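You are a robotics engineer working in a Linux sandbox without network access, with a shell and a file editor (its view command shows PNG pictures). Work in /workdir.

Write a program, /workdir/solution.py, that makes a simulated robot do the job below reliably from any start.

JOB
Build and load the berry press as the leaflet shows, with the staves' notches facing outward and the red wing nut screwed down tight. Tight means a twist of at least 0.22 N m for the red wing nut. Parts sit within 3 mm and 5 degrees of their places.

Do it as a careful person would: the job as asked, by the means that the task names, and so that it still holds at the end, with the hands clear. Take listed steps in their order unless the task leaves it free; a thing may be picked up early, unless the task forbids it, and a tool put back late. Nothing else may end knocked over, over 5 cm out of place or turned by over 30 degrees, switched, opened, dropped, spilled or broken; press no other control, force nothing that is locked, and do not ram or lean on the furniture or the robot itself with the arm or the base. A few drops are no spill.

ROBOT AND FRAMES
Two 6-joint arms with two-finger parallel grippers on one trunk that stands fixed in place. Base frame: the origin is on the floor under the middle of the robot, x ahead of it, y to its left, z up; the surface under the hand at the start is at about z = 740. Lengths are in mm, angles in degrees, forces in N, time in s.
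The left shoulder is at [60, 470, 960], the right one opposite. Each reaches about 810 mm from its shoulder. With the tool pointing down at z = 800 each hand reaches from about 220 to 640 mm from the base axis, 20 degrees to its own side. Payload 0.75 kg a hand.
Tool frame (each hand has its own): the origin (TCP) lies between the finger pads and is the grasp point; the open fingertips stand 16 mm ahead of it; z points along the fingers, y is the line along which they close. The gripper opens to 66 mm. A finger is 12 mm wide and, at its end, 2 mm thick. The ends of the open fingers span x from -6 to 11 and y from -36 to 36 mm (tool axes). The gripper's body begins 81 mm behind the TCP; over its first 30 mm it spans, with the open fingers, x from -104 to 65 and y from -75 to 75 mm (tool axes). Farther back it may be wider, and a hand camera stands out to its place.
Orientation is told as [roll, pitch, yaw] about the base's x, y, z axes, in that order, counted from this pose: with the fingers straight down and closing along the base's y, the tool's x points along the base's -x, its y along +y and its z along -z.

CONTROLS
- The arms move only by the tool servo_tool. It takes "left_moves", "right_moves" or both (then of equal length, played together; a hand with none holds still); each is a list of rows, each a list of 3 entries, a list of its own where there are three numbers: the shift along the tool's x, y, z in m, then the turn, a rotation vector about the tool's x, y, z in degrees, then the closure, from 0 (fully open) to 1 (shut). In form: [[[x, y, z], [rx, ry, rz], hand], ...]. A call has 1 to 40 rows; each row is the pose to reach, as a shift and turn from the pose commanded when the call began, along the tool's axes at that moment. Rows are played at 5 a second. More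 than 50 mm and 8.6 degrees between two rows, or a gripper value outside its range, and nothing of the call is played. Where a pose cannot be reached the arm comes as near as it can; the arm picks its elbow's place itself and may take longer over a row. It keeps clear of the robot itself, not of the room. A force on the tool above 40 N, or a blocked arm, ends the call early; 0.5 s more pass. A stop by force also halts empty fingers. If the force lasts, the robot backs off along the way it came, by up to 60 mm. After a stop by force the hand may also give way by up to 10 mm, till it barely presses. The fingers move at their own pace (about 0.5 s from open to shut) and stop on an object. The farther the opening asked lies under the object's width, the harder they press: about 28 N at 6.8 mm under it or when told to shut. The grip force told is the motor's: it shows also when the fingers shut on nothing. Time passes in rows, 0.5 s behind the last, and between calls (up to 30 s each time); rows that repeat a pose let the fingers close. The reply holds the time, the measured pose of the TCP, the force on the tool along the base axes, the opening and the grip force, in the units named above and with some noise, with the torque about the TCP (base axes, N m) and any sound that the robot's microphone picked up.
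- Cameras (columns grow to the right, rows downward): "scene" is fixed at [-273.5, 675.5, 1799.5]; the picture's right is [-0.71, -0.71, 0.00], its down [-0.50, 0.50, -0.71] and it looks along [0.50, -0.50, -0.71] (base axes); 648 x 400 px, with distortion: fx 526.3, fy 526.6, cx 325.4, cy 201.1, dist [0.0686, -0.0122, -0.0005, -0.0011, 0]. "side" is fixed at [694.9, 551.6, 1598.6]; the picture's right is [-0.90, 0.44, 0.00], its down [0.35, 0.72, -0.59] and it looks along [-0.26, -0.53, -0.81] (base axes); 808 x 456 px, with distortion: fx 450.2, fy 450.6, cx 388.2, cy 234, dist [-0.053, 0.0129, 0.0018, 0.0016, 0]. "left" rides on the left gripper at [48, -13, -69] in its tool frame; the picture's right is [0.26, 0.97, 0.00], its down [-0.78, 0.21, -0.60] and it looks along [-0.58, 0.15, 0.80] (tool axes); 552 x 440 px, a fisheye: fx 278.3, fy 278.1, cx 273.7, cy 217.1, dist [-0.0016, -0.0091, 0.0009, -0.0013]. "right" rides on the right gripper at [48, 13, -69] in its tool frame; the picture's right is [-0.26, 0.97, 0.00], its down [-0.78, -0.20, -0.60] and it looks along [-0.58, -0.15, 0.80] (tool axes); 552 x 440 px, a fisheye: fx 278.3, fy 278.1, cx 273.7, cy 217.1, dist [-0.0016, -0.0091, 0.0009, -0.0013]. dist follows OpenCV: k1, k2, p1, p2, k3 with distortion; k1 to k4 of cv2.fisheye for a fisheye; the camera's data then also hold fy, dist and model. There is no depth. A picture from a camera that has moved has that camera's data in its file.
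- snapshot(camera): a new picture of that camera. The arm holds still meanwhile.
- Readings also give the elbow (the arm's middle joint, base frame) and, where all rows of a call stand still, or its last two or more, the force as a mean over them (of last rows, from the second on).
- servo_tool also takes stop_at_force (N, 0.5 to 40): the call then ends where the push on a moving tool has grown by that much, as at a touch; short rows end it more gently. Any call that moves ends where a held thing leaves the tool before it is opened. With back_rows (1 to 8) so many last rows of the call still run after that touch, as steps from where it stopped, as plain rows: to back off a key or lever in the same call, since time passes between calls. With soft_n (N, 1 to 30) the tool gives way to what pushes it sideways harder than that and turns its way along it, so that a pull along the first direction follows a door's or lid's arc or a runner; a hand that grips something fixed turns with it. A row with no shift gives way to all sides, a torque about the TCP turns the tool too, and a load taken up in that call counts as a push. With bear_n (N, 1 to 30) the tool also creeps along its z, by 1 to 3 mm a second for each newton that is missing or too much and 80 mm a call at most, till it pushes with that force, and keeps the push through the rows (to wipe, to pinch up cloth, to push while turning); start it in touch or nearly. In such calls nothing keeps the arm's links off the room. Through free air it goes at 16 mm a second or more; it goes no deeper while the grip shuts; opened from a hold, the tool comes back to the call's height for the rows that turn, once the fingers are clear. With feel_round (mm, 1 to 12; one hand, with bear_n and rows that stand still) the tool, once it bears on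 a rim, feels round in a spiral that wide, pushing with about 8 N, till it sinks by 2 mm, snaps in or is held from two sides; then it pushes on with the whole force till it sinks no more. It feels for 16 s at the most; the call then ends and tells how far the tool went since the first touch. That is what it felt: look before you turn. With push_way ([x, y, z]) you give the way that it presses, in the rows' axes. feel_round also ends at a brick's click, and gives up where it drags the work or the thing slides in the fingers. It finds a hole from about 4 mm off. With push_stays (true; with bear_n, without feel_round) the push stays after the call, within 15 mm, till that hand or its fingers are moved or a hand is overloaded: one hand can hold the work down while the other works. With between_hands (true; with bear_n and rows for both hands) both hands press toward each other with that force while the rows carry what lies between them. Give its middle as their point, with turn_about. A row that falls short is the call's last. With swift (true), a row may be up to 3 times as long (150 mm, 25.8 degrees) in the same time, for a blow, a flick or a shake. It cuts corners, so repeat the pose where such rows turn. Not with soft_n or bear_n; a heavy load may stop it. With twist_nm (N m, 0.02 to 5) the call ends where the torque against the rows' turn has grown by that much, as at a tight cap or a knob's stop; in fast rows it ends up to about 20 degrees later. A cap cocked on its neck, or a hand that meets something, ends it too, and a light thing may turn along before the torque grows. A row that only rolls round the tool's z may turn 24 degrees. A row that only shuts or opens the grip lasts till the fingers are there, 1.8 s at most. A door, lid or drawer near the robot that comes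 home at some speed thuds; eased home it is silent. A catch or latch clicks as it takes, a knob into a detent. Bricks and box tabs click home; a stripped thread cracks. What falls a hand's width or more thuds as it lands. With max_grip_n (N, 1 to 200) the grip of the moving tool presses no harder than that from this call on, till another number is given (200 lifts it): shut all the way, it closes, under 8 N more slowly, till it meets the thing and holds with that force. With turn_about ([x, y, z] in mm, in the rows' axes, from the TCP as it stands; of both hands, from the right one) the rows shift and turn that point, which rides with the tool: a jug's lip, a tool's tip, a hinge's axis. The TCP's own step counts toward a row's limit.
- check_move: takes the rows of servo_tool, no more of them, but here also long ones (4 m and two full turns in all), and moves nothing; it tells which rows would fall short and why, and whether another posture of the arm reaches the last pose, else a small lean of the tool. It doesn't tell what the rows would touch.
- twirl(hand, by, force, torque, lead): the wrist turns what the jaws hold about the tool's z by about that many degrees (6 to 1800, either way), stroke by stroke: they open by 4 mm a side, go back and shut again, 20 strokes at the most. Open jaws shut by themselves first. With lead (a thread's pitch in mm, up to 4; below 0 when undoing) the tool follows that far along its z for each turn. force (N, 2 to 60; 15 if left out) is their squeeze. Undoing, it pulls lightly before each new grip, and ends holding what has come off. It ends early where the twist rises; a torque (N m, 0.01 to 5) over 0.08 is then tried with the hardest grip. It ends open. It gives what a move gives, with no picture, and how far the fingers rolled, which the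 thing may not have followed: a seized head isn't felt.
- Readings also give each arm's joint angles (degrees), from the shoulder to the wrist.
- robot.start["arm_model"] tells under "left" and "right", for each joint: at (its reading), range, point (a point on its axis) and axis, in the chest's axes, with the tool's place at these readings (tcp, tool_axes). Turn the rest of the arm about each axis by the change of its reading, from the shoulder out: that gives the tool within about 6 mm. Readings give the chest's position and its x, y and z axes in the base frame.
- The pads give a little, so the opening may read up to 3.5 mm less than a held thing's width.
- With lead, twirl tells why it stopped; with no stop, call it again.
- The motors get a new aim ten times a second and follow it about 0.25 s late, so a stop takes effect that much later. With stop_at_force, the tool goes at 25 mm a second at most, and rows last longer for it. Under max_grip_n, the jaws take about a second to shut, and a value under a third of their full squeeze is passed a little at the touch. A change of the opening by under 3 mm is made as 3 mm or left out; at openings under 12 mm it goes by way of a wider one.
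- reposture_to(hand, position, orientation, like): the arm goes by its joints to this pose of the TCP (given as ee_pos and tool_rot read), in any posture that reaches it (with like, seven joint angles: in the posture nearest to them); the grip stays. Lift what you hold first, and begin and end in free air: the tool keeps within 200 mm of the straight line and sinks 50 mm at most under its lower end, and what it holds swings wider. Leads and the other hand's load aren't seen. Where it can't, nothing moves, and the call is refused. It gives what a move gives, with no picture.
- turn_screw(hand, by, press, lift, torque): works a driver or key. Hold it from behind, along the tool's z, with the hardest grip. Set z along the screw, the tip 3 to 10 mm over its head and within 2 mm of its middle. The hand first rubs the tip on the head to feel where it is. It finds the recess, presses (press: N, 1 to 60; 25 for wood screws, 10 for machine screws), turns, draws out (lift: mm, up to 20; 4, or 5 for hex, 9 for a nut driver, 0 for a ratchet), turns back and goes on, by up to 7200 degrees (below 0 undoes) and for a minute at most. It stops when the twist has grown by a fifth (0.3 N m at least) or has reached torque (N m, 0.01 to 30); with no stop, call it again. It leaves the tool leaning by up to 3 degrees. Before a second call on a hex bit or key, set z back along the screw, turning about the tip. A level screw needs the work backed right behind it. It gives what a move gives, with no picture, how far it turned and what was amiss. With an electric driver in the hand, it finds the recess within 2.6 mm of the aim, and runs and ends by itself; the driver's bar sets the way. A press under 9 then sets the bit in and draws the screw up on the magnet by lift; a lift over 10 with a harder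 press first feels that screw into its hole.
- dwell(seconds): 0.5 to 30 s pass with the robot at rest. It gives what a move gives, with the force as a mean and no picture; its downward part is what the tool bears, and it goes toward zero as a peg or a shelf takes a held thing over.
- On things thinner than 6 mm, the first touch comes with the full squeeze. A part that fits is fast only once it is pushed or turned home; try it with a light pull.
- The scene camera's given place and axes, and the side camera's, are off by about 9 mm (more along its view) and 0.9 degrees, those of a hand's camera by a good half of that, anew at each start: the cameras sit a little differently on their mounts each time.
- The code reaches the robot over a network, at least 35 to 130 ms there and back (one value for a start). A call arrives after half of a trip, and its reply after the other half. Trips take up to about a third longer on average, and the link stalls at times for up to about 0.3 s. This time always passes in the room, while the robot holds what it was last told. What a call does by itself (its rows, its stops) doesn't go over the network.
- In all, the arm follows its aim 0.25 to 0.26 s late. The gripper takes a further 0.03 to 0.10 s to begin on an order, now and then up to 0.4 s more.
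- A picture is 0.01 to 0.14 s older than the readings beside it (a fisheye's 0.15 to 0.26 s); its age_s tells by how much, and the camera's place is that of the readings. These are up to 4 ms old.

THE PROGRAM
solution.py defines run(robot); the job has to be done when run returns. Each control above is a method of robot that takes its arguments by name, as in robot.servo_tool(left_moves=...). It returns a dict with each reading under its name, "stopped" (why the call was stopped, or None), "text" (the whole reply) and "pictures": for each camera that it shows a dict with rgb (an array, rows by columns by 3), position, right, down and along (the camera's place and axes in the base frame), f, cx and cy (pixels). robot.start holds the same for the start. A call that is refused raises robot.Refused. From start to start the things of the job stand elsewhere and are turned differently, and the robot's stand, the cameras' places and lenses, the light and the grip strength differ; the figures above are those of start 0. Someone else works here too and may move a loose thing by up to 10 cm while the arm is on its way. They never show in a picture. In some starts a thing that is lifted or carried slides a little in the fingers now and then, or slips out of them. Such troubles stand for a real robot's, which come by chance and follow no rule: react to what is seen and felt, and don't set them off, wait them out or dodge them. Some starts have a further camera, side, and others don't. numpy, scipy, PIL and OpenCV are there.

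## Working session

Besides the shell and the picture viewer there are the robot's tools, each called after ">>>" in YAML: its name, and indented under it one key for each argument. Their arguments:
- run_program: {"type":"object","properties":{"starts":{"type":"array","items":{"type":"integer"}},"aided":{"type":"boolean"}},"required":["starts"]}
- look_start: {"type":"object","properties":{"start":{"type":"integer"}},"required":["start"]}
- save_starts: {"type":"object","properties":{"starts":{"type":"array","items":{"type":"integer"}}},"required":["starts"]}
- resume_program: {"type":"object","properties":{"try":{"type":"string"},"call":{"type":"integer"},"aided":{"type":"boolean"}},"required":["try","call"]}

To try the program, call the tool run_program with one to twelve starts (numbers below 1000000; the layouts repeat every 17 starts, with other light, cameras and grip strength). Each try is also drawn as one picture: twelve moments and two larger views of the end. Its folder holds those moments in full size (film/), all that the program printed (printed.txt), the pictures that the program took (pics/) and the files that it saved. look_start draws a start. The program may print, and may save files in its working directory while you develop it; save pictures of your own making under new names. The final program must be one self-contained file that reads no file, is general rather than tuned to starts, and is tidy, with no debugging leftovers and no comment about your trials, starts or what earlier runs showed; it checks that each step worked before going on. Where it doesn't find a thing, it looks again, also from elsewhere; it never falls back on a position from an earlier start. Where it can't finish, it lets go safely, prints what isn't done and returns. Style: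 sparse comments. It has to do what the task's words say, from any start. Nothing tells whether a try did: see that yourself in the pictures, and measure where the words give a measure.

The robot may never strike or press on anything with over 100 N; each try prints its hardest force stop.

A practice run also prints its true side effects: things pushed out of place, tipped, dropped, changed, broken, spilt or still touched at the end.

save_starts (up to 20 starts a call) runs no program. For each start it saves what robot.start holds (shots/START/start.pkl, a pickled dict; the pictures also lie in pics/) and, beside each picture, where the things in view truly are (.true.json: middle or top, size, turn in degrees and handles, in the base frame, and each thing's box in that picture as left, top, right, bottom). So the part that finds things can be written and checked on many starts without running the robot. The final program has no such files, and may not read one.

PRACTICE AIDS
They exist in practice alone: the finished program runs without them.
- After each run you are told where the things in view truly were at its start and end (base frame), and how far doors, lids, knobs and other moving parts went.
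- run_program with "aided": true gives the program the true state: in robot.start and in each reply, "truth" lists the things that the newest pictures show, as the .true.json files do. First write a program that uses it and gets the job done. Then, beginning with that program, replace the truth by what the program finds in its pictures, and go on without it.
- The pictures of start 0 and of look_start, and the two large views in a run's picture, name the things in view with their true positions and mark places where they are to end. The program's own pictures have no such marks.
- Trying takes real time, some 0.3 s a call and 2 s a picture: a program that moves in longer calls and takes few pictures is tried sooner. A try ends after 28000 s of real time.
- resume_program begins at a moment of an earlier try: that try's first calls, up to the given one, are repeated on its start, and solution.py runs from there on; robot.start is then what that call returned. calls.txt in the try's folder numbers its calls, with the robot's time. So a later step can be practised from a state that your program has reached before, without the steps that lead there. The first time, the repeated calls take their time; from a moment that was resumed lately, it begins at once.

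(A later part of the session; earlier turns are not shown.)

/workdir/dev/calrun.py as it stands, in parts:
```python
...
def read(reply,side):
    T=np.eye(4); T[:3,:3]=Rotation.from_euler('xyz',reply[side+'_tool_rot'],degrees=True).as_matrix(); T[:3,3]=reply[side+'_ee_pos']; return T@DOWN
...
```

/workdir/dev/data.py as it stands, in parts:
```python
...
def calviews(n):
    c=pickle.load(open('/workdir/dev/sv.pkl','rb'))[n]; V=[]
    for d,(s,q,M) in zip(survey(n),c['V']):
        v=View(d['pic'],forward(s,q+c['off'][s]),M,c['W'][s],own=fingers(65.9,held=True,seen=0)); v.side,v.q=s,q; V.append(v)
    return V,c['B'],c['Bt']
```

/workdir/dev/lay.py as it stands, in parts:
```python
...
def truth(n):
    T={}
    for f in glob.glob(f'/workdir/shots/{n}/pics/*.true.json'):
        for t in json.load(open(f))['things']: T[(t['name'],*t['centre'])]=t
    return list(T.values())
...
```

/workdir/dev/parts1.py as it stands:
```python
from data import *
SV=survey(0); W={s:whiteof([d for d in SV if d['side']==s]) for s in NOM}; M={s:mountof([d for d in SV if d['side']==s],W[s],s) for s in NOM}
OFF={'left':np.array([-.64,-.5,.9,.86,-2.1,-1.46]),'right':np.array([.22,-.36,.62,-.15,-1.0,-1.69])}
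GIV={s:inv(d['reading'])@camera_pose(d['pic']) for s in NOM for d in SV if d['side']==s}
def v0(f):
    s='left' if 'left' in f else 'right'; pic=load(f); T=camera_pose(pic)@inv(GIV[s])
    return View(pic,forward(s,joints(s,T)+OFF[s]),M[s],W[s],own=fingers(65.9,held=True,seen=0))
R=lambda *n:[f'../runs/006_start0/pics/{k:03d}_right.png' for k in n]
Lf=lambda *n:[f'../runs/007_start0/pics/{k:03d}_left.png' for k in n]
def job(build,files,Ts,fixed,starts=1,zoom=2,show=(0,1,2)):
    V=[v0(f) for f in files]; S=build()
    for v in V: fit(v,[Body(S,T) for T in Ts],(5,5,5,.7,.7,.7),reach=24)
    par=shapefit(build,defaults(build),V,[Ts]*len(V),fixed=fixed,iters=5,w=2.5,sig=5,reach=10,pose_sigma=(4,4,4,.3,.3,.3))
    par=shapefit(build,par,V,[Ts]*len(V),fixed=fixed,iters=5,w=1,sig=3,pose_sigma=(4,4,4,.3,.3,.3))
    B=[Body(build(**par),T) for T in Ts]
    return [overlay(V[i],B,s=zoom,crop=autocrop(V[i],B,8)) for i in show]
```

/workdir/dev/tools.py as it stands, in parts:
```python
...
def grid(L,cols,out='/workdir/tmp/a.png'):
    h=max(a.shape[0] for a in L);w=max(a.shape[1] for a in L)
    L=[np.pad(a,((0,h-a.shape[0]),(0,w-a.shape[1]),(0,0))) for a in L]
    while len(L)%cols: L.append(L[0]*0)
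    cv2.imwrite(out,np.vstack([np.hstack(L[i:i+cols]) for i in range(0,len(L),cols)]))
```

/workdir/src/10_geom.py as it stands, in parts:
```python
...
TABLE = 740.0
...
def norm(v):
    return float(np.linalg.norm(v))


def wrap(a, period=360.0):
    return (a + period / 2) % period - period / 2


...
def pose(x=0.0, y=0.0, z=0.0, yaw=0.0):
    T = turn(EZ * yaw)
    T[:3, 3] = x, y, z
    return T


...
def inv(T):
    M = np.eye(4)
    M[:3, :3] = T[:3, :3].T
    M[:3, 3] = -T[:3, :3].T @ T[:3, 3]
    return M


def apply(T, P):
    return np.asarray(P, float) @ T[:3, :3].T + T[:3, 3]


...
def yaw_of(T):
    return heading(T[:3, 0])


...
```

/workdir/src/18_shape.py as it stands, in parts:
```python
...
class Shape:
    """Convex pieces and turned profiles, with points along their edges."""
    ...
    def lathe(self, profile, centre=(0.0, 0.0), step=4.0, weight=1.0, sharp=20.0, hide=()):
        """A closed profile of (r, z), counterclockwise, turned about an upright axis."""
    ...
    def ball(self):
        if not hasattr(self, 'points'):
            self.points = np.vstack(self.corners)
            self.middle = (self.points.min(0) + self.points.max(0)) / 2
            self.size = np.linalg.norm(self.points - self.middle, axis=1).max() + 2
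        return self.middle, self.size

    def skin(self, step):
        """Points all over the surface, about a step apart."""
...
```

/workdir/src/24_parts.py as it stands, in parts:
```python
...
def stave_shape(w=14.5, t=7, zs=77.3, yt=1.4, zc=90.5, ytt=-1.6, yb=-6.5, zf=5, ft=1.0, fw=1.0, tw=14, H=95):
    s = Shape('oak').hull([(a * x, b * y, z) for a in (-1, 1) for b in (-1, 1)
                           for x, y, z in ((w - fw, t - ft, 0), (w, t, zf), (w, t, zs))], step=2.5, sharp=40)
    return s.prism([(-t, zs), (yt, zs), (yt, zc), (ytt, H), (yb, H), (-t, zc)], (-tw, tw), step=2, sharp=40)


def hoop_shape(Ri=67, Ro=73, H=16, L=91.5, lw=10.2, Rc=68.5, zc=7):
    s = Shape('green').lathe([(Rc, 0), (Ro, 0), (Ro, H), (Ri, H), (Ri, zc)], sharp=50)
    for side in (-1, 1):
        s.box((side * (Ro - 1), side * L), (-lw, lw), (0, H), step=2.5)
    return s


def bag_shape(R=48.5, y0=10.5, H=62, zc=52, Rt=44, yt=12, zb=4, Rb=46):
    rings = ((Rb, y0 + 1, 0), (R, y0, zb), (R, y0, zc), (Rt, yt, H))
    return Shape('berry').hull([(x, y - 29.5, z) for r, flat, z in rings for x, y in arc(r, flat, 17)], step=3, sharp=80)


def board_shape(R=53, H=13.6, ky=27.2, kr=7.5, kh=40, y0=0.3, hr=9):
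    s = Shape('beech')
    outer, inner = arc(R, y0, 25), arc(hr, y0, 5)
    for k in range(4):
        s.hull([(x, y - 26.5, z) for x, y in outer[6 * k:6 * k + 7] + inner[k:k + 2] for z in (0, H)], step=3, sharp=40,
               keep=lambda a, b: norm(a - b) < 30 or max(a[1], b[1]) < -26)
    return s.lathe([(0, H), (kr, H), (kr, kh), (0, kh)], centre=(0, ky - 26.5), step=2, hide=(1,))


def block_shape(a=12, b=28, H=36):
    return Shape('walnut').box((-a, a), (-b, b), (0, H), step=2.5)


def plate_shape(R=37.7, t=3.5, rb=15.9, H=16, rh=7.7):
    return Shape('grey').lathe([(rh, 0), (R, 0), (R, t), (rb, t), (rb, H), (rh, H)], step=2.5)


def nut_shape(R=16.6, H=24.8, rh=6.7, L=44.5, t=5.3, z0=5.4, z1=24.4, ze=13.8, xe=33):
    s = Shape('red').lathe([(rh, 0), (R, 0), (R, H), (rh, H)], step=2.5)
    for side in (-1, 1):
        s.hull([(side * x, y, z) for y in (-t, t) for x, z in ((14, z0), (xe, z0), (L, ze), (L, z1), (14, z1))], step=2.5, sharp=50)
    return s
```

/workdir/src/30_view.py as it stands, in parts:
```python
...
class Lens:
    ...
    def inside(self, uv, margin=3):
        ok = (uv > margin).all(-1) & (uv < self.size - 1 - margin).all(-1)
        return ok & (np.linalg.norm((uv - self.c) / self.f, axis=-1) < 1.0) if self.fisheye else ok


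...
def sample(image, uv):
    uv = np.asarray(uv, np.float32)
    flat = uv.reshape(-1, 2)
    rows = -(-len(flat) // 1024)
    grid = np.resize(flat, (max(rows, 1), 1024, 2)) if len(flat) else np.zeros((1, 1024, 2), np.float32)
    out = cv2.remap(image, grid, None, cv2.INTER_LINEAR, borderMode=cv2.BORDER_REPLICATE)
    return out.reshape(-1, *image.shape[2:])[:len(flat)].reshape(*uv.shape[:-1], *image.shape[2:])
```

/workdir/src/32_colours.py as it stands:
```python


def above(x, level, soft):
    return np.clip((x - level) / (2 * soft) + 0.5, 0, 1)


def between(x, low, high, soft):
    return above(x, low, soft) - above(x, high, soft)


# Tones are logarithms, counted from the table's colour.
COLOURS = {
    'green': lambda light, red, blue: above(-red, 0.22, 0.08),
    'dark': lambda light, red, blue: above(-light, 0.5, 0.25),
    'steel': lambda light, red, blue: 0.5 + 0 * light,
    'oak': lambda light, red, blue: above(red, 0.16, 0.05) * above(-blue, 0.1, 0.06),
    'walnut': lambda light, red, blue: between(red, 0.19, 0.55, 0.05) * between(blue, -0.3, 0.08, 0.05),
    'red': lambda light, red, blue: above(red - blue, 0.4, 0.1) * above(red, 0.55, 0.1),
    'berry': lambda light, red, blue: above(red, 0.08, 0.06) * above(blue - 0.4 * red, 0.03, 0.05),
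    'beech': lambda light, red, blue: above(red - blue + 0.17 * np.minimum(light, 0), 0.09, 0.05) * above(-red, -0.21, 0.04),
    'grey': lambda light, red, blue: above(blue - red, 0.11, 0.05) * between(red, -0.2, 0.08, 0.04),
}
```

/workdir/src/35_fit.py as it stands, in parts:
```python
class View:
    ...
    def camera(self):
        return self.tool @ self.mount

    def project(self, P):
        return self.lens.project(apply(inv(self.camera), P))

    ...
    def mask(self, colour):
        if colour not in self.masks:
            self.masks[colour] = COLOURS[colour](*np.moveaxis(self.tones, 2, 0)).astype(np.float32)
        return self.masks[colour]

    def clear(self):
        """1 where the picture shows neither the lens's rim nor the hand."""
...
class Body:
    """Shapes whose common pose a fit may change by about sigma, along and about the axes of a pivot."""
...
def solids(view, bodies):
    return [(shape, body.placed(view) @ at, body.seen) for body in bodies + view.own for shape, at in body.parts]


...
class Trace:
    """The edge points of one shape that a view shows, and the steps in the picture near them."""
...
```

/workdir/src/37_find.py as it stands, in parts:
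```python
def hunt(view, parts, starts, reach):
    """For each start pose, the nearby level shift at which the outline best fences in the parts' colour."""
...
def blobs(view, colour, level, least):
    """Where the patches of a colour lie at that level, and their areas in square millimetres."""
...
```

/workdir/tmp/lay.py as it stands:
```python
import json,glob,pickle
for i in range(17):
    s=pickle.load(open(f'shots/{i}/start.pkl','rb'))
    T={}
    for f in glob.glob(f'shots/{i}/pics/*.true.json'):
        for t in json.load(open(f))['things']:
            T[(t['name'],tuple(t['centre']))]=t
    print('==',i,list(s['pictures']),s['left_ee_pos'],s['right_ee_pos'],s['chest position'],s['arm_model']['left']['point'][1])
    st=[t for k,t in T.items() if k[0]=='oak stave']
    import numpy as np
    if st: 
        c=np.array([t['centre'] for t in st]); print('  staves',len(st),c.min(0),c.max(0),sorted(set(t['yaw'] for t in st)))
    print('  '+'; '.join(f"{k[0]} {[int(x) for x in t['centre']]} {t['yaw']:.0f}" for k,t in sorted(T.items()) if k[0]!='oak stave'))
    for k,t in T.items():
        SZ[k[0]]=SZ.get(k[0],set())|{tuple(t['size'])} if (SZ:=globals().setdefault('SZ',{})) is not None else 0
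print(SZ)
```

View /workdir/tmp/a.png

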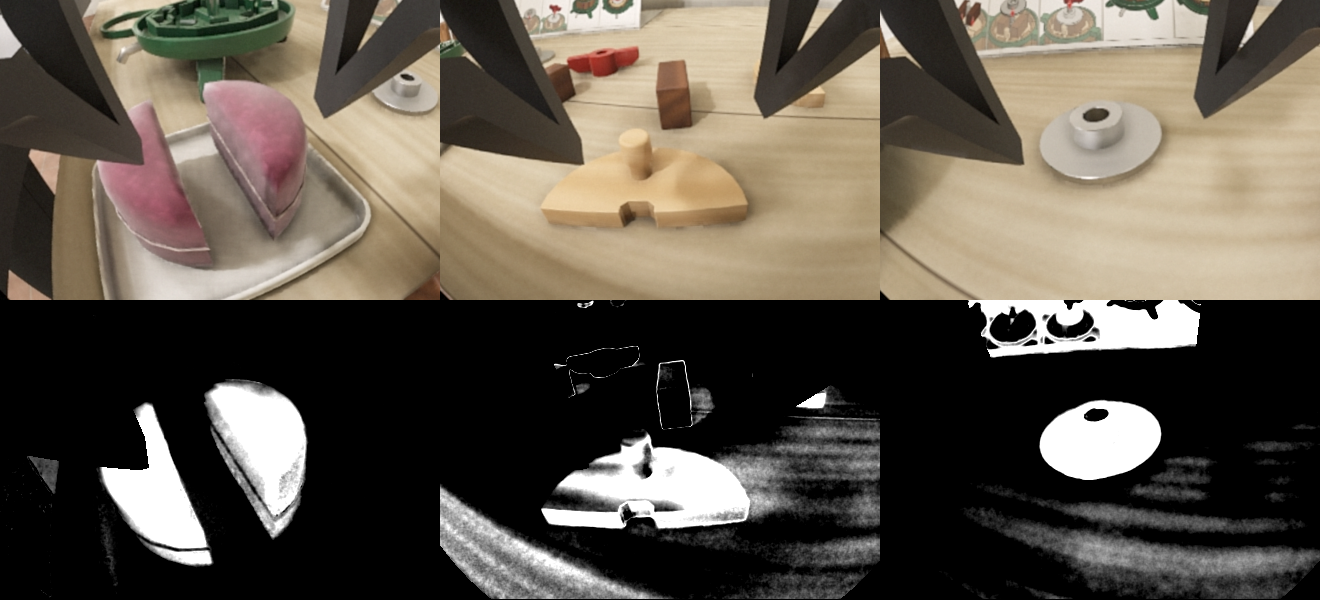

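```bash
cd /workdir && sed -i "s/'beech': lambda light, red, blue: above(red - blue + 0.17 \* np.minimum(light, 0), 0.09, 0.05)/'beech': lambda light, red, blue: above(red - blue + 0.17 * np.minimum(light, 0), 0.08, 0.11)/" src/32_colours.py && cd dev && cat > parts2.py <<'E'
from parts1 import *
T=truth(0); of=lambda name,z:[pose(*t['centre'][:2],z,t['yaw']) for t in T if name in t['name']]
G=job(bag_shape,R(48,45,43),of('bag',744),('R','H'),zoom=1.7,show=(0,1))
G+=job(board_shape,R(54,56,51),of('board',740)[:1],('R',),zoom=2,show=(0,1,2))
G+=job(plate_shape,R(79,82,77,43),[pose(516,-165,740)],(),zoom=3,show=(0,))
grid(G,3)
E
python3 parts2.py
```

```text
scores [0.67 0.64 0.79]
y0=11.8(0.1), zc=55.5(0.9), Rt=46.2(0.4), yt=12.6(0.6), zb=9.3(1.1), Rb=44.8(0.4)
scores [0.6  0.6  0.71]
y0=11.7(0.1), zc=55.0(1.0), Rt=46.1(0.3), yt=12.8(0.2), zb=9.3(1.0), Rb=44.7(0.4)
scores [0.62 0.6  0.6 ]
H=13.4(0.5), ky=27.9(0.4), kr=7.5(0.2), kh=39.4(0.7), y0=0.1(0.4), hr=8.7(0.3)
scores [0.62 0.59 0.58]
H=13.3(0.5), ky=28.2(0.5), kr=7.6(0.2), kh=39.1(0.7), y0=0.4(0.4), hr=9.2(0.3)
scores [0.64 0.61 0.55 0.62]
R=38.7(0.4), t=1.5(0.5), rb=16.3(0.2), H=15.7(0.4), rh=8.2(0.3)
scores [0.64 0.61 0.55 0.63]
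R=38.7(0.3), t=1.5(0.5), rb=16.3(0.2), H=15.8(0.5), rh=7.8(0.4)
```

View /workdir/tmp/a.png

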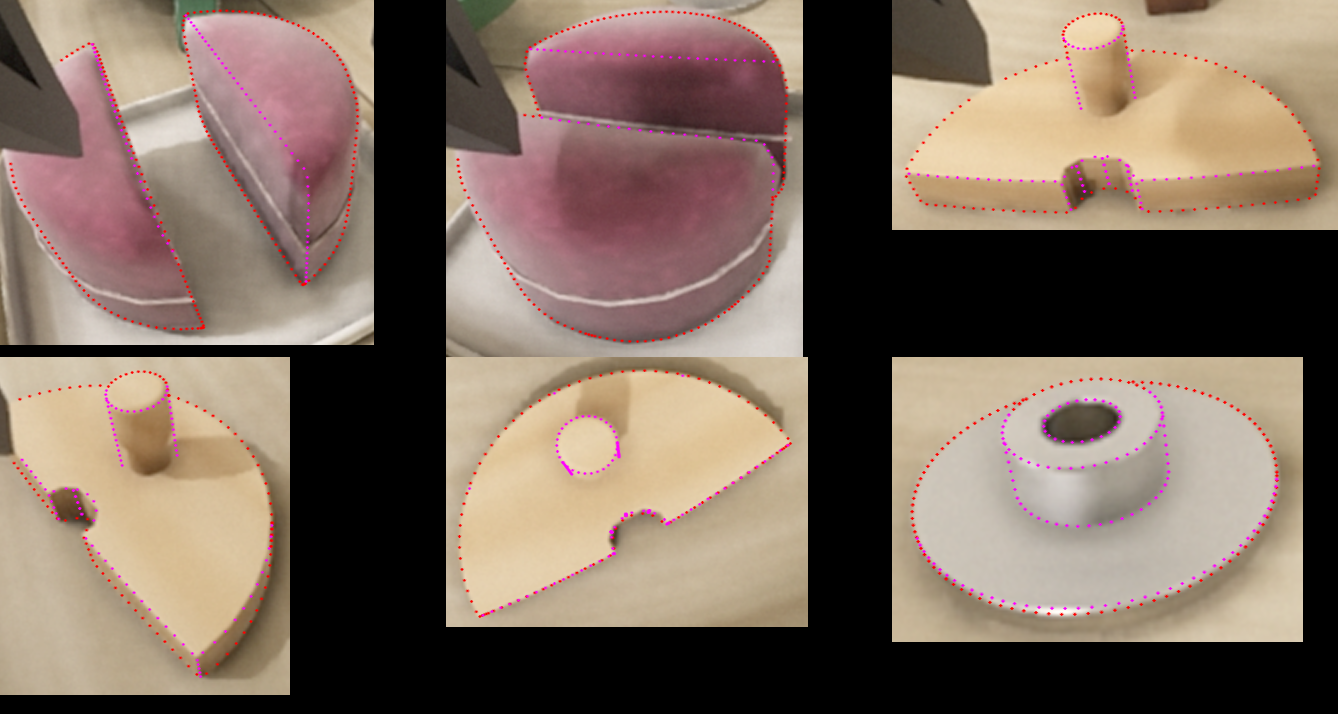

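```bash
cd /workdir && python3 - <<'E'
s=open('src/24_parts.py').read()
s=s.replace("def bag_shape(R=48.5, y0=10.5, H=62, zc=52, Rt=44, yt=12, zb=4, Rb=46)","def bag_shape(R=48.5, y0=11.5, H=62, zc=55, Rt=46, yt=12.8, zb=9.3, Rb=44.7)")
s=s.replace("def board_shape(R=53, H=13.6, ky=27.2, kr=7.5, kh=40, y0=0.3, hr=9)","def board_shape(R=53, H=13.4, ky=28, kr=7.5, kb=6, kh=40, y0=0.3, hr=9)")
s=s.replace("[(0, H), (kr, H), (kr, kh), (0, kh)]","[(0, H), (kb, H), (kr, kh), (0, kh)]")
s=s.replace("def plate_shape(R=37.7, t=3.5, rb=15.9, H=16, rh=7.7):\n    return Shape('grey').lathe([(rh, 0), (R, 0), (R, t), (rb, t), (rb, H), (rh, H)], step=2.5)",
"def plate_shape(R=37.6, t=5.5, rb=15.8, H=19.5, rh=7.6):\n    s = Shape('grey').lathe([(rh, t - 0.5), (R, t - 0.5), (R, t), (rb, t), (rb, H), (rh, H)], step=2.5, hide=(0,))\n    return s.lathe([(rh, 0), (R - 1, 0), (R - 1, t - 1), (rh, t - 1)], weight=0)")
open('src/24_parts.py','w').write(s)
E
cd dev && cat > parts2.py <<'E'
from parts1 import *
T=truth(0); of=lambda name,z:[pose(*t['centre'][:2],z,t['yaw']) for t in T if name in t['name']]
G=job(board_shape,R(54,56,51),of('board',740)[:1],('R','kh'),zoom=3,show=(0,))
grid(G,3)
for n in range(17):
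    T=truth(n); S=[t for t in T if 'stave' in t['name']]; B=[t for t in T if 'bag' in t['name']]
    c=np.mean([t['centre'][:2] for t in S],0); y=S[0]['yaw']
    P=apply(inv(pose(*c,0,y)),[t['centre'] for t in S])
    print(n,len(S),c.round(),set(t['yaw'] for t in S),np.unique(abs(P[:,0]).round()),np.unique(abs(P[:,1]).round()),'|',[t['yaw'] for t in B],len(B)>1 and apply(inv(pose(*B[0]['centre'],B[0]['yaw'])),B[1]['centre']).round())
print({t['name']:t['size'] for t in T})
E
python3 parts2.py
```

```text
scores [0.63 0.6  0.64]
H=13.7(0.4), ky=27.7(0.4), kr=7.7(0.2), kb=5.8(0.5), y0=0.1(0.4), hr=8.8(0.3)
scores [0.63 0.61 0.6 ]
H=13.7(0.4), ky=27.9(0.4), kr=7.8(0.2), kb=5.8(0.6), y0=0.4(0.4), hr=9.2(0.3)
0 10 [525. 308.] {-63.0} [ 0. 44. 45. 88.] [30. 31.] | [-89.0, 91.0] [ -0. -70.   0.]
1 10 [612. 349.] {-110.0} [ 0.  1. 44. 88.] [29. 30. 31.] | [-82.0, 98.0] [  0. -70.   0.]
2 10 [522. 460.] {-91.0} [ 0. 44. 88.] [30.] | [-104.0, 76.0] [ -0. -70.   0.]
3 10 [561. 194.] {-90.0} [ 0. 44. 88.] [30.] | [-85.0, 95.0] [ -0. -70.   0.]
4 10 [540. 410.] {-75.0} [ 0. 44. 88.] [30.] | [-80.0, 100.0] [  1. -70.   0.]
5 10 [490. 426.] {-86.0} [ 0.  1. 43. 44. 88.] [29. 30. 31.] | [-85.0, 95.0] [ -1. -70.   0.]
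6 10 [526. 356.] {-94.0} [ 0. 43. 44. 87. 88.] [29. 30. 31.] | [-87.0, 93.0] [  0. -70.   0.]
7 10 [475. 252.] {-92.0} [ 0. 44. 88. 89.] [30. 31.] | [-107.0, 73.0] [  0. -70.   0.]
8 10 [580. 369.] {-95.0} [ 0. 43. 44. 45. 87. 88.] [29. 30. 31.] | [-87.0, 93.0] [  0. -70.   0.]
9 10 [556. 400.] {-116.0} [ 0. 44. 88.] [29. 30. 31.] | [-86.0, 94.0] [  0. -70.   0.]
10 10 [540. 278.] {-110.0} [ 0. 43. 44. 88. 89.] [29. 30. 31.] | [-92.0, 88.0] [ -1. -70.   0.]
11 10 [554. 396.] {-77.0} [ 0. 44. 88.] [29. 30. 31.] | [-102.0, 78.0] [  0. -69.   0.]
12 10 [541. 290.] {-81.0} [ 0. 43. 44. 45. 88.] [29. 30. 31.] | [-91.0, 89.0] [  0. -70.   0.]
13 10 [532. 369.] {-81.0} [ 0. 44. 88.] [30.] | [-109.0, 71.0] [ -0. -70.   0.]
14 10 [523. 359.] {-82.0} [ 0. 44. 88.] [30.] | [-87.0, 93.0] [  0. -70.   0.]
15 10 [573. 376.] {-100.0} [ 0. 43. 44. 88.] [29. 30. 31.] | [-93.0, 87.0] [  1. -70.   0.]
16 10 [463. 250.] {-122.0} [ 1. 44. 88. 89.] [29. 30. 31.] | [-93.0, 87.0] [ -0. -70.   0.]
{'press base': [198.0, 233.0, 216.0], 'oak stave': [29.0, 14.0, 95.0], 'green hoop': [184.0, 146.0, 16.0], 'pulp bag': [95.0, 38.0, 62.0], 'half board': [106.0, 53.0, 40.0], 'press block': [24.0, 56.0, 36.0]}
```

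```bash
cd /workdir && sed -i 's/def board_shape(R=53, H=13.4, ky=28, kr=7.5, kb=6,/def board_shape(R=53, H=13.7, ky=28, kr=7.8, kb=5.8,/' src/24_parts.py && cat >> src/24_parts.py <<'E'


class Kind:
    """A kind of part: its shape, the turn after which it looks the same, and the height it is supplied at."""

    def __init__(self, name, shape, period, level=TABLE):
        self.name, self.shape, self.period, self.level = name, shape, period, level
        self.parts = [(shape, np.eye(4))]
        self.middle, self.radius = shape.ball()


BAG = Kind('pulp bag', bag_shape(), 360, TABLE + 4)
STAVE = Kind('stave', stave_shape(), 360, TABLE + 8)
HOOP = Kind('hoop', hoop_shape(), 180)
BOARD = Kind('half board', board_shape(), 360)
BLOCK = Kind('block', block_shape(), 180)
PLATE = Kind('plate', plate_shape(), 15)
NUT = Kind('wing nut', nut_shape(), 180)
RACK_SLOTS = [pose(x, y) for y in (30, -30) for x in range(-88, 89, 44)]
E
cat >> src/37_find.py <<'E'


def fence(view, body):
    """How much more of its colour lies just inside a body's outline than just outside."""
    things = solids(view, [body])
    traces = [Trace(view, shape, T, things) for shape, T, _ in things[:len(body.parts)]]
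    steps = [sample(view.mask(t.colour), t.uv - 3 * t.normal) - sample(view.mask(t.colour), t.uv + 3 * t.normal) for t in traces]
    return np.concatenate([step[t.rim] for t, step in zip(traces, steps)] + [[0]]).mean()


def spot(view, kind, near=None, within=0.0):
    """Bodies of a kind that the view shows upright on their level, the best first."""
    tool, found = view.tool, []
    for p, area, scale in blobs(view, kind.shape.colour, kind.level + kind.middle[2], 0.35 * kind.radius ** 2):
        if area > 12 * kind.radius ** 2 or scale > 2.0 or (near is not None and norm((p - near)[:2]) > within):
            continue
        starts = [pose(p[0], p[1], kind.level, yaw) for yaw in range(0, kind.period, 15)]
        tried = []
        for match, T in hunt(view, kind.parts, starts, 0.8 * kind.radius / scale):
            if match < 0.12 or len(tried) == 3:
                break
            if all(abs(wrap(yaw_of(T) - yaw_of(S), kind.period)) > 35 for S in tried):
                tried.append(T)
                body = Body(kind.parts, T, (8, 8, 0, 0, 0, 10))
                fit(view, [body], (0, 0, 3, 0.3, 0.3, 0), reach=int(4 + 8 / scale))
                body.fence, body.scale = fence(view, body), scale
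                view.tool = tool
                found.append(body)
    return sorted(found, key=lambda b: -b.score * b.fence)
E
cd dev && cat > d1.py <<'E'
from data import *
import time
for n in map(int,sys.argv[1:]):
    V,B,Bt=calviews(n); t0=time.time()
    for K,name in((BAG,'bag'),(HOOP,'hoop'),(BOARD,'board'),(BLOCK,'block'),(PLATE,'xx'),(NUT,'xx')):
        F=[b for v in V for b in spot(v,K)]; F.sort(key=lambda b:-b.score*b.fence); C=[]
        for b in F:
            for c in C:
                if norm(c[0].T[:3,3]-b.T[:3,3])<15 and abs(wrap(yaw_of(c[0].T)-yaw_of(b.T),K.period))<20: c.append(b); break
            else: C.append([b])
        o=[]
        for c in C[:4]:
            b=c[0]; T=Bt@inv(B)@b.T; tr=[t for t in truth(n) if name in t['name'] and norm(t['centre'][:2]-T[:2,3])<15]
            o.append('%s%d,%d s%.2f f%.2f c%d n%d'%('*%+d '%wrap(yaw_of(T)-tr[0]['yaw'],K.period) if tr else '',*T[:2,3],b.score,b.fence,b.count,len(c)))
        print(n,K.name[-5:],' | '.join(o))
    print('%.1fs'%(time.time()-t0))
E
python3 d1.py 0 1 2 3 4 > ../tmp/o1 & python3 d1.py 5 6 7 8 > ../tmp/o2; wait; cat ../tmp/o1 ../tmp/o2
```

```text
0 p bag *-2 265,-193 s0.84 f0.88 c50 n4 | 280,-168 s0.63 f0.65 c50 n1 | *-6 332,-190 s0.55 f0.74 c111 n3 | *+169 272,-189 s0.43 f0.67 c62 n1
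0 hoop *+0 292,271 s0.73 f0.99 c399 n2 | *+50 292,271 s0.64 f0.84 c355 n2 | *-50 292,271 s0.57 f0.73 c393 n2 | 414,67 s0.45 f0.24 c228 n2
0 board 456,-540 s0.70 f0.58 c207 n2 | *+0 300,-460 s0.71 f0.46 c156 n2 | 472,-541 s0.47 f0.39 c192 n1 | 291,-445 s0.42 f0.40 c132 n1
0 block *+0 383,-318 s0.86 f0.92 c89 n4 | 393,-451 s0.86 f0.92 c86 n3 | 579,265 s0.57 f0.52 c85 n2 | 393,-452 s0.46 f0.61 c69 n2
0 plate 513,-166 s0.65 f0.99 c225 n7 | 345,-161 s0.37 f0.53 c102 n2 | 349,-216 s0.27 f0.53 c120 n1 | 676,96 s0.22 f0.41 c102 n1
0 g nut 474,-334 s0.80 f0.99 c173 n4 | 473,-335 s0.34 f0.57 c157 n3 | 473,-336 s0.31 f0.48 c175 n1 | 496,-354 s0.33 f0.44 c116 n1
5.2s
1 p bag 397,-188 s0.82 f0.89 c41 n1 | *+2 448,-159 s0.70 f0.84 c94 n8 | *-1 375,-163 s0.74 f0.76 c43 n4 | *+142 446,-157 s0.62 f0.76 c46 n2
1 hoop *+0 415,345 s0.77 f0.97 c386 n3 | *+70 414,345 s0.62 f0.75 c392 n1 | *-85 415,347 s0.59 f0.77 c402 n2 | *-60 414,345 s0.61 f0.74 c392 n2
1 board *+0 367,-308 s0.75 f0.60 c217 n3 | 471,-362 s0.70 f0.58 c192 n4 | 473,-378 s0.39 f0.52 c88 n3 | 469,-343 s0.43 f0.35 c90 n1
1 block 357,57 s0.87 f0.96 c98 n7 | *-1 608,-327 s0.81 f0.99 c101 n6 | 358,83 s0.81 f0.88 c36 n1 | 355,73 s0.58 f0.68 c38 n1
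1 plate 589,-224 s0.65 f0.99 c191 n5 | 206,-48 s0.49 f0.62 c76 n1 | 202,-237 s0.39 f0.67 c69 n2 | 376,-197 s0.32 f0.46 c202 n2
1 g nut 538,-412 s0.82 f0.99 c164 n4 | 537,-410 s0.46 f0.39 c132 n4 | 536,-415 s0.33 f0.43 c189 n1 | 538,-412 s0.34 f0.33 c194 n1
6.0s
2 p bag *+0 263,-49 s0.74 f0.92 c55 n6 | *+5 332,-54 s0.61 f0.74 c85 n7 | 325,-80 s0.55 f0.56 c68 n3 | 295,-19 s0.51 f0.60 c84 n2
2 hoop *+0 338,446 s0.69 f0.97 c421 n1 | *-81 338,446 s0.59 f0.82 c395 n1 | *+37 338,446 s0.56 f0.74 c429 n1 | 518,166 s0.42 f0.23 c252 n1
2 board *-1 364,-217 s0.73 f0.65 c210 n4 | 502,-170 s0.67 f0.65 c203 n7 | 497,-172 s0.57 f0.64 c75 n2 | 336,-192 s0.59 f0.49 c92 n1
2 block *+0 487,0 s0.75 f0.96 c117 n6 | 562,-58 s0.73 f0.96 c95 n4 | *-41 480,6 s0.47 f0.61 c89 n2 | 559,395 s0.53 f0.49 c119 n1
2 plate 617,-340 s0.62 f0.99 c228 n4 | 389,-60 s0.22 f0.53 c64 n1 | 270,-15 s0.21 f0.47 c146 n3 | 331,-94 s0.22 f0.24 c212 n1
2 g nut 492,-276 s0.70 f0.99 c145 n5 | 498,-273 s0.46 f0.45 c114 n1 | 501,-273 s0.37 f0.42 c111 n4 | 495,-275 s0.37 f0.41 c157 n2
6.1s
3 p bag 416,-281 s0.67 f0.76 c61 n3 | *+0 350,-270 s0.64 f0.60 c97 n1 | *+12 415,-260 s0.54 f0.69 c108 n7 | 397,-251 s0.60 f0.58 c77 n1
3 hoop *+0 374,238 s0.64 f0.98 c406 n2 | *+71 374,238 s0.50 f0.76 c407 n2 | *-60 376,239 s0.51 f0.74 c403 n2 | 420,-34 s0.46 f0.29 c216 n1
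3 board 368,-430 s0.67 f0.54 c192 n3 | *+3 258,-541 s0.64 f0.45 c100 n2 | 358,-420 s0.45 f0.33 c189 n3 | 610,158 s0.37 f0.37 c134 n1
3 block 523,-216 s0.80 f0.96 c116 n6 | *+0 597,-11 s0.81 f0.93 c87 n3 | *-23 600,-10 s0.53 f0.74 c63 n1 | 611,-17 s0.59 f0.60 c64 n1
3 plate 646,-370 s0.65 f0.99 c233 n4 | 423,-232 s0.47 f0.53 c54 n2 | 681,-80 s0.27 f0.68 c105 n1 | 349,-302 s0.27 f0.32 c237 n3
3 g nut 493,-497 s0.84 f0.98 c169 n5 | 490,-498 s0.41 f0.57 c109 n4 | 479,-512 s0.40 f0.57 c88 n2 | 490,-498 s0.36 f0.51 c120 n3
5.4s
4 p bag *+1 397,-86 s0.63 f0.78 c102 n7 | *-7 331,-96 s0.57 f0.70 c89 n4 | 344,-118 s0.56 f0.61 c100 n2 | 399,-103 s0.58 f0.58 c66 n3
4 hoop *+0 349,364 s0.66 f0.98 c410 n3 | *+62 348,366 s0.54 f0.77 c263 n3 | *-70 348,366 s0.53 f0.76 c265 n1 | *-47 349,363 s0.51 f0.74 c417 n2
4 board *+0 379,-263 s0.72 f0.67 c210 n4 | 525,-377 s0.68 f0.59 c180 n4 | *-128 383,-270 s0.56 f0.45 c94 n1 | 518,-377 s0.56 f0.41 c161 n2
4 block *+0 549,-85 s0.85 f0.93 c74 n6 | 628,-163 s0.81 f0.92 c76 n4 | 627,-161 s0.54 f0.77 c60 n2 | 638,-146 s0.57 f0.61 c61 n1
4 plate 515,-237 s0.65 f0.99 c217 n7 | 411,-109 s0.55 f0.80 c40 n2 | 199,232 s0.51 f0.78 c36 n1 | 178,-215 s0.46 f0.59 c77 n1
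4 g nut 613,-244 s0.81 f0.98 c128 n6 | 628,-243 s0.43 f0.70 c41 n1 | 610,-245 s0.47 f0.40 c127 n1 | 611,-245 s0.46 f0.37 c121 n3
5.8s
5 p bag *+1 277,-31 s0.79 f0.83 c67 n9 | *+0 351,-33 s0.58 f0.77 c74 n10 | *+179 281,-27 s0.43 f0.60 c77 n1 | 350,-55 s0.53 f0.48 c76 n2
5 hoop *+0 337,386 s0.79 f0.99 c272 n2 | *+87 337,386 s0.69 f0.81 c259 n2 | *+60 338,389 s0.63 f0.81 c339 n1 | *-45 337,386 s0.59 f0.70 c309 n1
5 board *+0 245,-197 s0.73 f0.65 c162 n3 | 443,-206 s0.72 f0.60 c191 n6 | 445,-227 s0.49 f0.42 c106 n5 | 431,-248 s0.48 f0.42 c58 n1
5 block 382,-333 s0.74 f0.95 c121 n3 | *+1 507,-85 s0.75 f0.91 c120 n6 | 565,413 s0.67 f0.68 c50 n1 | 517,365 s0.52 f0.66 c51 n1
5 plate 622,-117 s0.73 f0.85 c157 n3 | 396,485 s0.25 f0.31 c73 n1 | 275,-64 s0.25 f0.29 c219 n2 | 354,-4 s0.29 f0.24 c238 n1
5 g nut 557,-309 s0.79 f0.96 c156 n6 | 559,-307 s0.47 f0.53 c104 n5 | 563,-302 s0.37 f0.40 c150 n1 | 563,-301 s0.33 f0.35 c152 n1
4.9s
6 p bag *-7 333,-173 s0.81 f0.93 c36 n4 | 324,-149 s0.78 f0.83 c35 n2 | *-1 268,-173 s0.63 f0.85 c78 n4 | 286,-144 s0.49 f0.55 c82 n1
6 hoop *+0 351,317 s0.65 f0.98 c416 n2 | *-87 350,321 s0.52 f0.80 c414 n1 | *-43 351,317 s0.51 f0.74 c416 n2 | *+44 351,317 s0.52 f0.73 c413 n1
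6 board *+0 494,-261 s0.73 f0.79 c187 n6 | 476,-256 s0.49 f0.48 c205 n2 | 293,-341 s0.56 f0.38 c223 n2 | *+142 492,-267 s0.40 f0.43 c141 n3
6 block *+0 498,-123 s0.77 f0.94 c123 n10 | 600,-199 s0.74 f0.96 c120 n6 | 607,-200 s0.64 f0.93 c33 n1 | 585,-216 s0.69 f0.74 c41 n1
6 plate 613,-343 s0.68 f0.99 c153 n5 | 344,-139 s0.26 f0.50 c104 n2 | 270,-201 s0.26 f0.23 c240 n2 | 278,-138 s0.18 f0.31 c210 n1
6 g nut 
4.9s
7 p bag *+1 232,-281 s0.87 f0.96 c44 n2 | 246,-264 s0.70 f0.81 c42 n1 | *-5 294,-299 s0.68 f0.81 c86 n3 | 241,-262 s0.50 f0.63 c66 n1
7 hoop *+1 250,191 s0.66 f0.96 c427 n1 | *+47 250,192 s0.54 f0.76 c411 n1 | *-80 251,191 s0.52 f0.73 c428 n1 | 363,-81 s0.45 f0.46 c118 n1
7 board *+0 424,-506 s0.67 f0.67 c210 n2 | 280,-501 s0.68 f0.31 c60 n2 | 404,-511 s0.41 f0.41 c229 n2 | 439,-513 s0.42 f0.40 c226 n1
7 block 429,-288 s0.82 f0.92 c56 n4 | *-1 538,-4 s0.80 f0.93 c111 n7 | 440,-296 s0.46 f0.67 c65 n1 | 423,-282 s0.47 f0.65 c63 n1
7 plate 543,-438 s0.66 f0.99 c178 n4 | 315,-256 s0.58 f0.80 c41 n3 | 294,-329 s0.27 f0.30 c190 n2 | 434,62 s0.21 f0.26 c219 n1
7 g nut 546,-214 s0.75 f0.99 c140 n4 | 544,-214 s0.44 f0.39 c122 n3 | 542,-218 s0.36 f0.41 c168 n1 | 542,-218 s0.33 f0.32 c165 n2
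4.6s
8 p bag *-4 421,-123 s0.78 f0.86 c73 n6 | 389,-89 s0.73 f0.68 c31 n1 | *+2 353,-125 s0.63 f0.76 c67 n5 | 411,-99 s0.70 f0.68 c32 n3
8 hoop *+0 414,387 s0.72 f0.99 c415 n3 | *-49 415,386 s0.60 f0.73 c383 n3 | *+37 413,388 s0.57 f0.75 c418 n2 | *+68 414,388 s0.55 f0.75 c412 n1
8 board *+0 358,-314 s0.75 f0.72 c219 n3 | 522,-419 s0.75 f0.69 c201 n5 | 353,-295 s0.50 f0.55 c170 n2 | 512,-423 s0.54 f0.47 c81 n2
8 block *-2 600,-79 s0.75 f0.98 c90 n3 | 658,54 s0.68 f0.95 c80 n1 | 653,52 s0.52 f0.74 c67 n1 | 660,57 s0.46 f0.67 c86 n1
8 plate 581,-195 s0.67 f0.99 c197 n7 | 364,-77 s0.43 f0.71 c58 n2 | 431,-142 s0.49 f0.58 c89 n2 | 423,-80 s0.24 f0.46 c153 n3
8 g nut 636,-311 s0.76 f0.99 c181 n4 | 632,-314 s0.46 f0.42 c126 n3 | 635,-311 s0.42 f0.39 c177 n2 | 620,-323 s0.33 f0.41 c117 n1
5.9s
```

```bash
cd /workdir && python3 - <<'E'
s=open('src/24_parts.py').read()
i=s.index('class Kind')
s=s[:i]+'''class Kind:
    """A kind of part, or a group of them: shape, the turn after which it looks the same, and its level as supplied."""

    def __init__(self, name, shape, period, level=TABLE, slots=(np.eye(4),)):
        self.name, self.shape, self.period, self.level = name, shape, period, level
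        self.parts = [(shape, at) for at in slots]
        corners = np.vstack([apply(at, np.vstack(shape.corners)) for at in slots])
        self.middle = (corners.min(0) + corners.max(0)) / 2
        self.radius = np.linalg.norm(corners - self.middle, axis=1).max()


BAG = Kind('pulp bag', bag_shape(), 360, TABLE + 4)
STAVE = Kind('stave', stave_shape(), 360, TABLE + 8)
HOOP = Kind('hoop', hoop_shape(), 180)
BOARD = Kind('half board', board_shape(), 360)
BLOCK = Kind('block', block_shape(), 180)
PLATE = Kind('plate', plate_shape(), 15)
NUT = Kind('wing nut', nut_shape(), 180)
BAG_PAIR = Kind('tray', BAG.shape, 180, BAG.level, [pose(yaw=a) @ pose(y=35) for a in (0, 180)])
STAVE_ROWS = Kind('rack', STAVE.shape, 360, STAVE.level, [pose(x, y) for y in (30, -30) for x in range(-88, 89, 44)])
'''
open('src/24_parts.py','w').write(s)
s=open('src/37_find.py').read()
i=s.index('def fence')
s=s[:i]+'''def merit(view, body):
    """How well a fitted body matches: its edges, the colour they fence in, and how much of it is in view."""
    things, eye = solids(view, [body]), view.camera[:3, 3]
    steps, shown = [[0]], []
    for shape, T, _ in things[:len(body.parts)]:
        trace, mask = Trace(view, shape, T, things), view.mask(shape.colour)
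        steps.append((sample(mask, trace.uv - 3 * trace.normal) - sample(mask, trace.uv + 3 * trace.normal))[trace.rim])
        uv = view.project(apply(T, shape.skin(6)))
        shown.append((sample(view.clear(), uv) * view.lens.inside(uv)).mean())
    return body.score * np.concatenate(steps).mean() * np.mean(shown)


def spot(view, kind, near=None, within=0.0):
    """Bodies of a kind that the view shows upright on their level, the best first."""
    tool, found = view.tool, []
    for p, area, scale in blobs(view, kind.shape.colour, kind.level + kind.middle[2], 0.35 * kind.radius ** 2):
        if area > 12 * kind.radius ** 2 or scale > 2.0 or (near is not None and norm((p - near)[:2]) > within):
            continue
        starts = [pose(p[0], p[1], kind.level, yaw) for yaw in range(0, kind.period, 15)]
        tried = []
        for match, T in hunt(view, kind.parts, starts, min(0.8 * kind.radius, 50) / scale):
            if match < 0.12 or len(tried) == 3:
                break
            if all(abs(wrap(yaw_of(T) - yaw_of(S), kind.period)) > 35 for S in tried):
                tried.append(T)
                T = hunt(view, kind.parts, [T @ pose(yaw=a) for a in (-6, 0, 6)], 12)[0][1]
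                body = Body(kind.parts, T, (8, 8, 0, 0, 0, 10))
                fit(view, [body], (0, 0, 3, 0.3, 0.3, 0), reach=int(3 + 6 / scale))
                body.merit = merit(view, body)
                view.tool = tool
                found.append(body)
    return sorted(found, key=lambda b: -b.merit)


def floor_plan(views):
    """Points of bare table, and points on the table's level where the leaflet or a wall stands."""
    P = np.stack(np.meshgrid(np.arange(120, 900, 6.0), np.arange(-800, 800, 6.0), TABLE), -1)[:, :, 0]
    wood, paper = np.zeros((2, *P.shape[:2]))
    for view in views:
        uv = view.project(P)
        sees = sample(view.clear(), uv) * view.lens.inside(uv) * (np.linalg.norm(P - view.camera[:3, 3], axis=2) < 750)
        wood += sees * sample(view.mask('table'), uv)
        paper += sees * sample(view.mask('paper'), uv)

    def opened(mask, size):
        return cv2.morphologyEx(mask.astype(np.uint8), cv2.MORPH_OPEN, np.ones((size, size))) > 0
    bare = opened(wood > 0.7, 3)
    _, labels, stats, _ = cv2.connectedComponentsWithStats(opened((paper > 0.7) & ~bare, 2).astype(np.uint8))
    return P[bare], P[(labels > 0) & (stats[labels, cv2.CC_STAT_AREA] > 120) & (P[..., 0] > 560)]
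'''
open('src/37_find.py','w').write(s)
s=open('src/32_colours.py').read()
s=s.replace("}\n","""    'table': lambda light, red, blue: between(red, -0.08, 0.1, 0.02) * between(blue, -0.18, 0.11, 0.02) * above(light, -0.9, 0.1),
    'paper': lambda light, red, blue: above(blue - red, 0.16, 0.04) * above(light, -0.5, 0.1),
}
""")
open('src/32_colours.py','w').write(s)
E
cd dev && cat > d1.py <<'E'
from data import *
import time
G=[]
for n in map(int,sys.argv[1:]):
    V,B,Bt=calviews(n); t0=time.time()
    for K,name in((BAG_PAIR,'bag'),(STAVE_ROWS,'stave'),(BOARD,'board'),(BLOCK,'block'),(PLATE,'x'),(NUT,'x'),(HOOP,'hoop')):
        F=[b for v in V for b in spot(v,K)]; F.sort(key=lambda b:-b.merit); C=[]
        for b in F:
            for c in C:
                if norm(c[0].T[:3,3]-b.T[:3,3])<15 and abs(wrap(yaw_of(c[0].T)-yaw_of(b.T),K.period))<20: c.append(b); break
            else: C.append([b])
        o=[]
        for c in C[:3 if K in(BOARD,BLOCK,STAVE_ROWS) else 2]:
            b=c[0]; T=Bt@inv(B)@b.T@K.parts[0][1]; tr=[t for t in truth(n) if name in t['name'] and norm(t['centre'][:2]-T[:2,3])<15]
            o.append('%s%.2f n%d'%('*%d,%+d '%(norm(tr[0]['centre'][:2]-T[:2,3]),wrap(yaw_of(T)-tr[0]['yaw'])) if tr else '',b.merit,len(c)))
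        print(K.name[-5:],' '.join(o),end=' | ')
    print('%.1fs'%(time.time()-t0))
E
python3 d1.py 0 1 2 3 4 > ../tmp/o1 & python3 d1.py 5 6 7 8 > ../tmp/o2; wait; cat ../tmp/o1 ../tmp/o2
cat > d2.py <<'E'
from data import *
G=[]
for n in range(9):
    V,B,Bt=calviews(n); bare,wall=floor_plan(V); a=np.zeros((135,270,3),np.uint8)
    for P,c in((bare,(90,150,190)),(wall,(255,255,255))): a[((900-P[:,0])/6).astype(int),((800-P[:,1])/6).astype(int)]=c
    for t in truth(n): cv2.circle(a,(int((800-t['centre'][1])/6),int((900-t['centre'][0])/6)),2,(0,0,255),-1)
    G.append(cv2.resize(a,None,fx=1.5,fy=1.5))
grid(G,3)
E
python3 d2.py
```

```text
tray *5,+0 0.48 n5 0.16 n5 | rack *2,+179 0.53 n3 *4,+0 0.43 n3 0.06 n1 | board 0.41 n2 *7,-8 0.22 n2 0.19 n1 | block *0,+0 0.79 n5 0.74 n3 0.27 n2 | plate 0.64 n7 0.10 n2 | g nut 0.78 n4 0.16 n3 | hoop *1,-179 0.68 n2 *1,-126 0.47 n2 | 8.7s
tray *6,+0 0.73 n8 0.34 n4 | rack *1,-179 0.55 n4 *3,+0 0.36 n3 *4,+0 0.27 n1 | board *1,+0 0.45 n3 0.41 n4 0.17 n1 | block 0.83 n9 *5,+0 0.80 n6 0.32 n2 | plate 0.65 n5 0.12 n2 | g nut 0.81 n4 0.18 n4 | hoop *1,+0 0.74 n3 *1,-100 0.46 n2 | 13.5s
tray *10,-2 0.58 n7 *6,+0 0.58 n4 | rack *3,+179 0.46 n5 *4,+0 0.41 n4 *7,+0 0.21 n1 | board *6,-1 0.48 n4 0.44 n8 0.22 n3 | block *4,+0 0.72 n6 0.70 n5 *3,-37 0.32 n2 | plate 0.61 n4 0.08 n2 | g nut 0.63 n5 0.18 n4 | hoop *2,+179 0.67 n2 *2,+97 0.46 n2 | 12.5s
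tray *5,+0 0.67 n7 *12,+27 0.21 n3 | rack *4,+0 0.51 n6 *2,+179 0.49 n6 *13,+179 0.09 n1 | board 0.34 n3 *5,+2 0.18 n2 0.13 n3 | block 0.77 n7 *3,-2 0.74 n5 *6,+43 0.22 n1 | plate 0.65 n4 0.11 n1 | g nut 0.79 n5 0.20 n5 | hoop *2,-179 0.63 n2 *5,-147 0.38 n1 | 13.6s
tray *8,+0 0.65 n8 *8,+1 0.46 n1 | rack *7,+0 0.48 n5 *4,+179 0.44 n5 *9,+0 0.35 n1 | board *3,+0 0.48 n4 0.40 n4 0.22 n3 | block *1,+0 0.73 n6 0.62 n5 0.27 n2 | plate 0.64 n7 0.13 n3 | g nut 0.79 n6 0.17 n2 | hoop *3,+179 0.65 n3 *2,+89 0.38 n2 | 15.3s
tray *7,-1 0.56 n9 *8,+0 0.56 n3 | rack *2,+179 0.35 n2 *2,+0 0.35 n2 0.05 n1 | board 0.43 n5 *2,+0 0.41 n3 0.18 n2 | block 0.71 n3 *2,+1 0.69 n7 0.32 n1 | plate 0.62 n3 0.07 n2 | g nut 0.71 n7 0.19 n4 | hoop *3,+0 0.63 n3 *2,-83 0.43 n3 | 8.3s
tray *6,+0 0.57 n6 0.18 n4 | rack *4,+0 0.48 n6 *1,-179 0.43 n6 0.06 n1 | board *0,+0 0.58 n6 0.23 n2 0.21 n2 | block *3,+179 0.72 n8 0.70 n8 0.41 n3 | plate 0.68 n5 0.09 n2 | g nut  | hoop *2,+179 0.64 n2 *2,-82 0.40 n1 | 13.0s
tray *2,+0 0.34 n4 0.17 n3 | rack *1,-179 0.38 n5 *3,+0 0.32 n5 0.26 n1 | board *4,+0 0.44 n2 *14,-27 0.25 n1 *14,+39 0.19 n2 | block *8,-1 0.74 n9 0.73 n6 0.20 n1 | plate 0.64 n4 0.08 n2 | g nut 0.72 n4 0.17 n2 | hoop *0,-178 0.63 n2 *1,+75 0.39 n1 | 12.3s
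tray *7,+0 0.65 n8 0.30 n4 | rack *2,-179 0.57 n5 *5,+0 0.38 n5 0.10 n1 | board *0,+0 0.54 n3 0.52 n5 0.24 n2 | block *7,-3 0.73 n3 0.60 n2 0.27 n1 | plate 0.66 n7 0.14 n2 | g nut 0.75 n4 0.19 n3 | hoop *0,-179 0.71 n3 *1,+130 0.44 n2 | 14.3s
```

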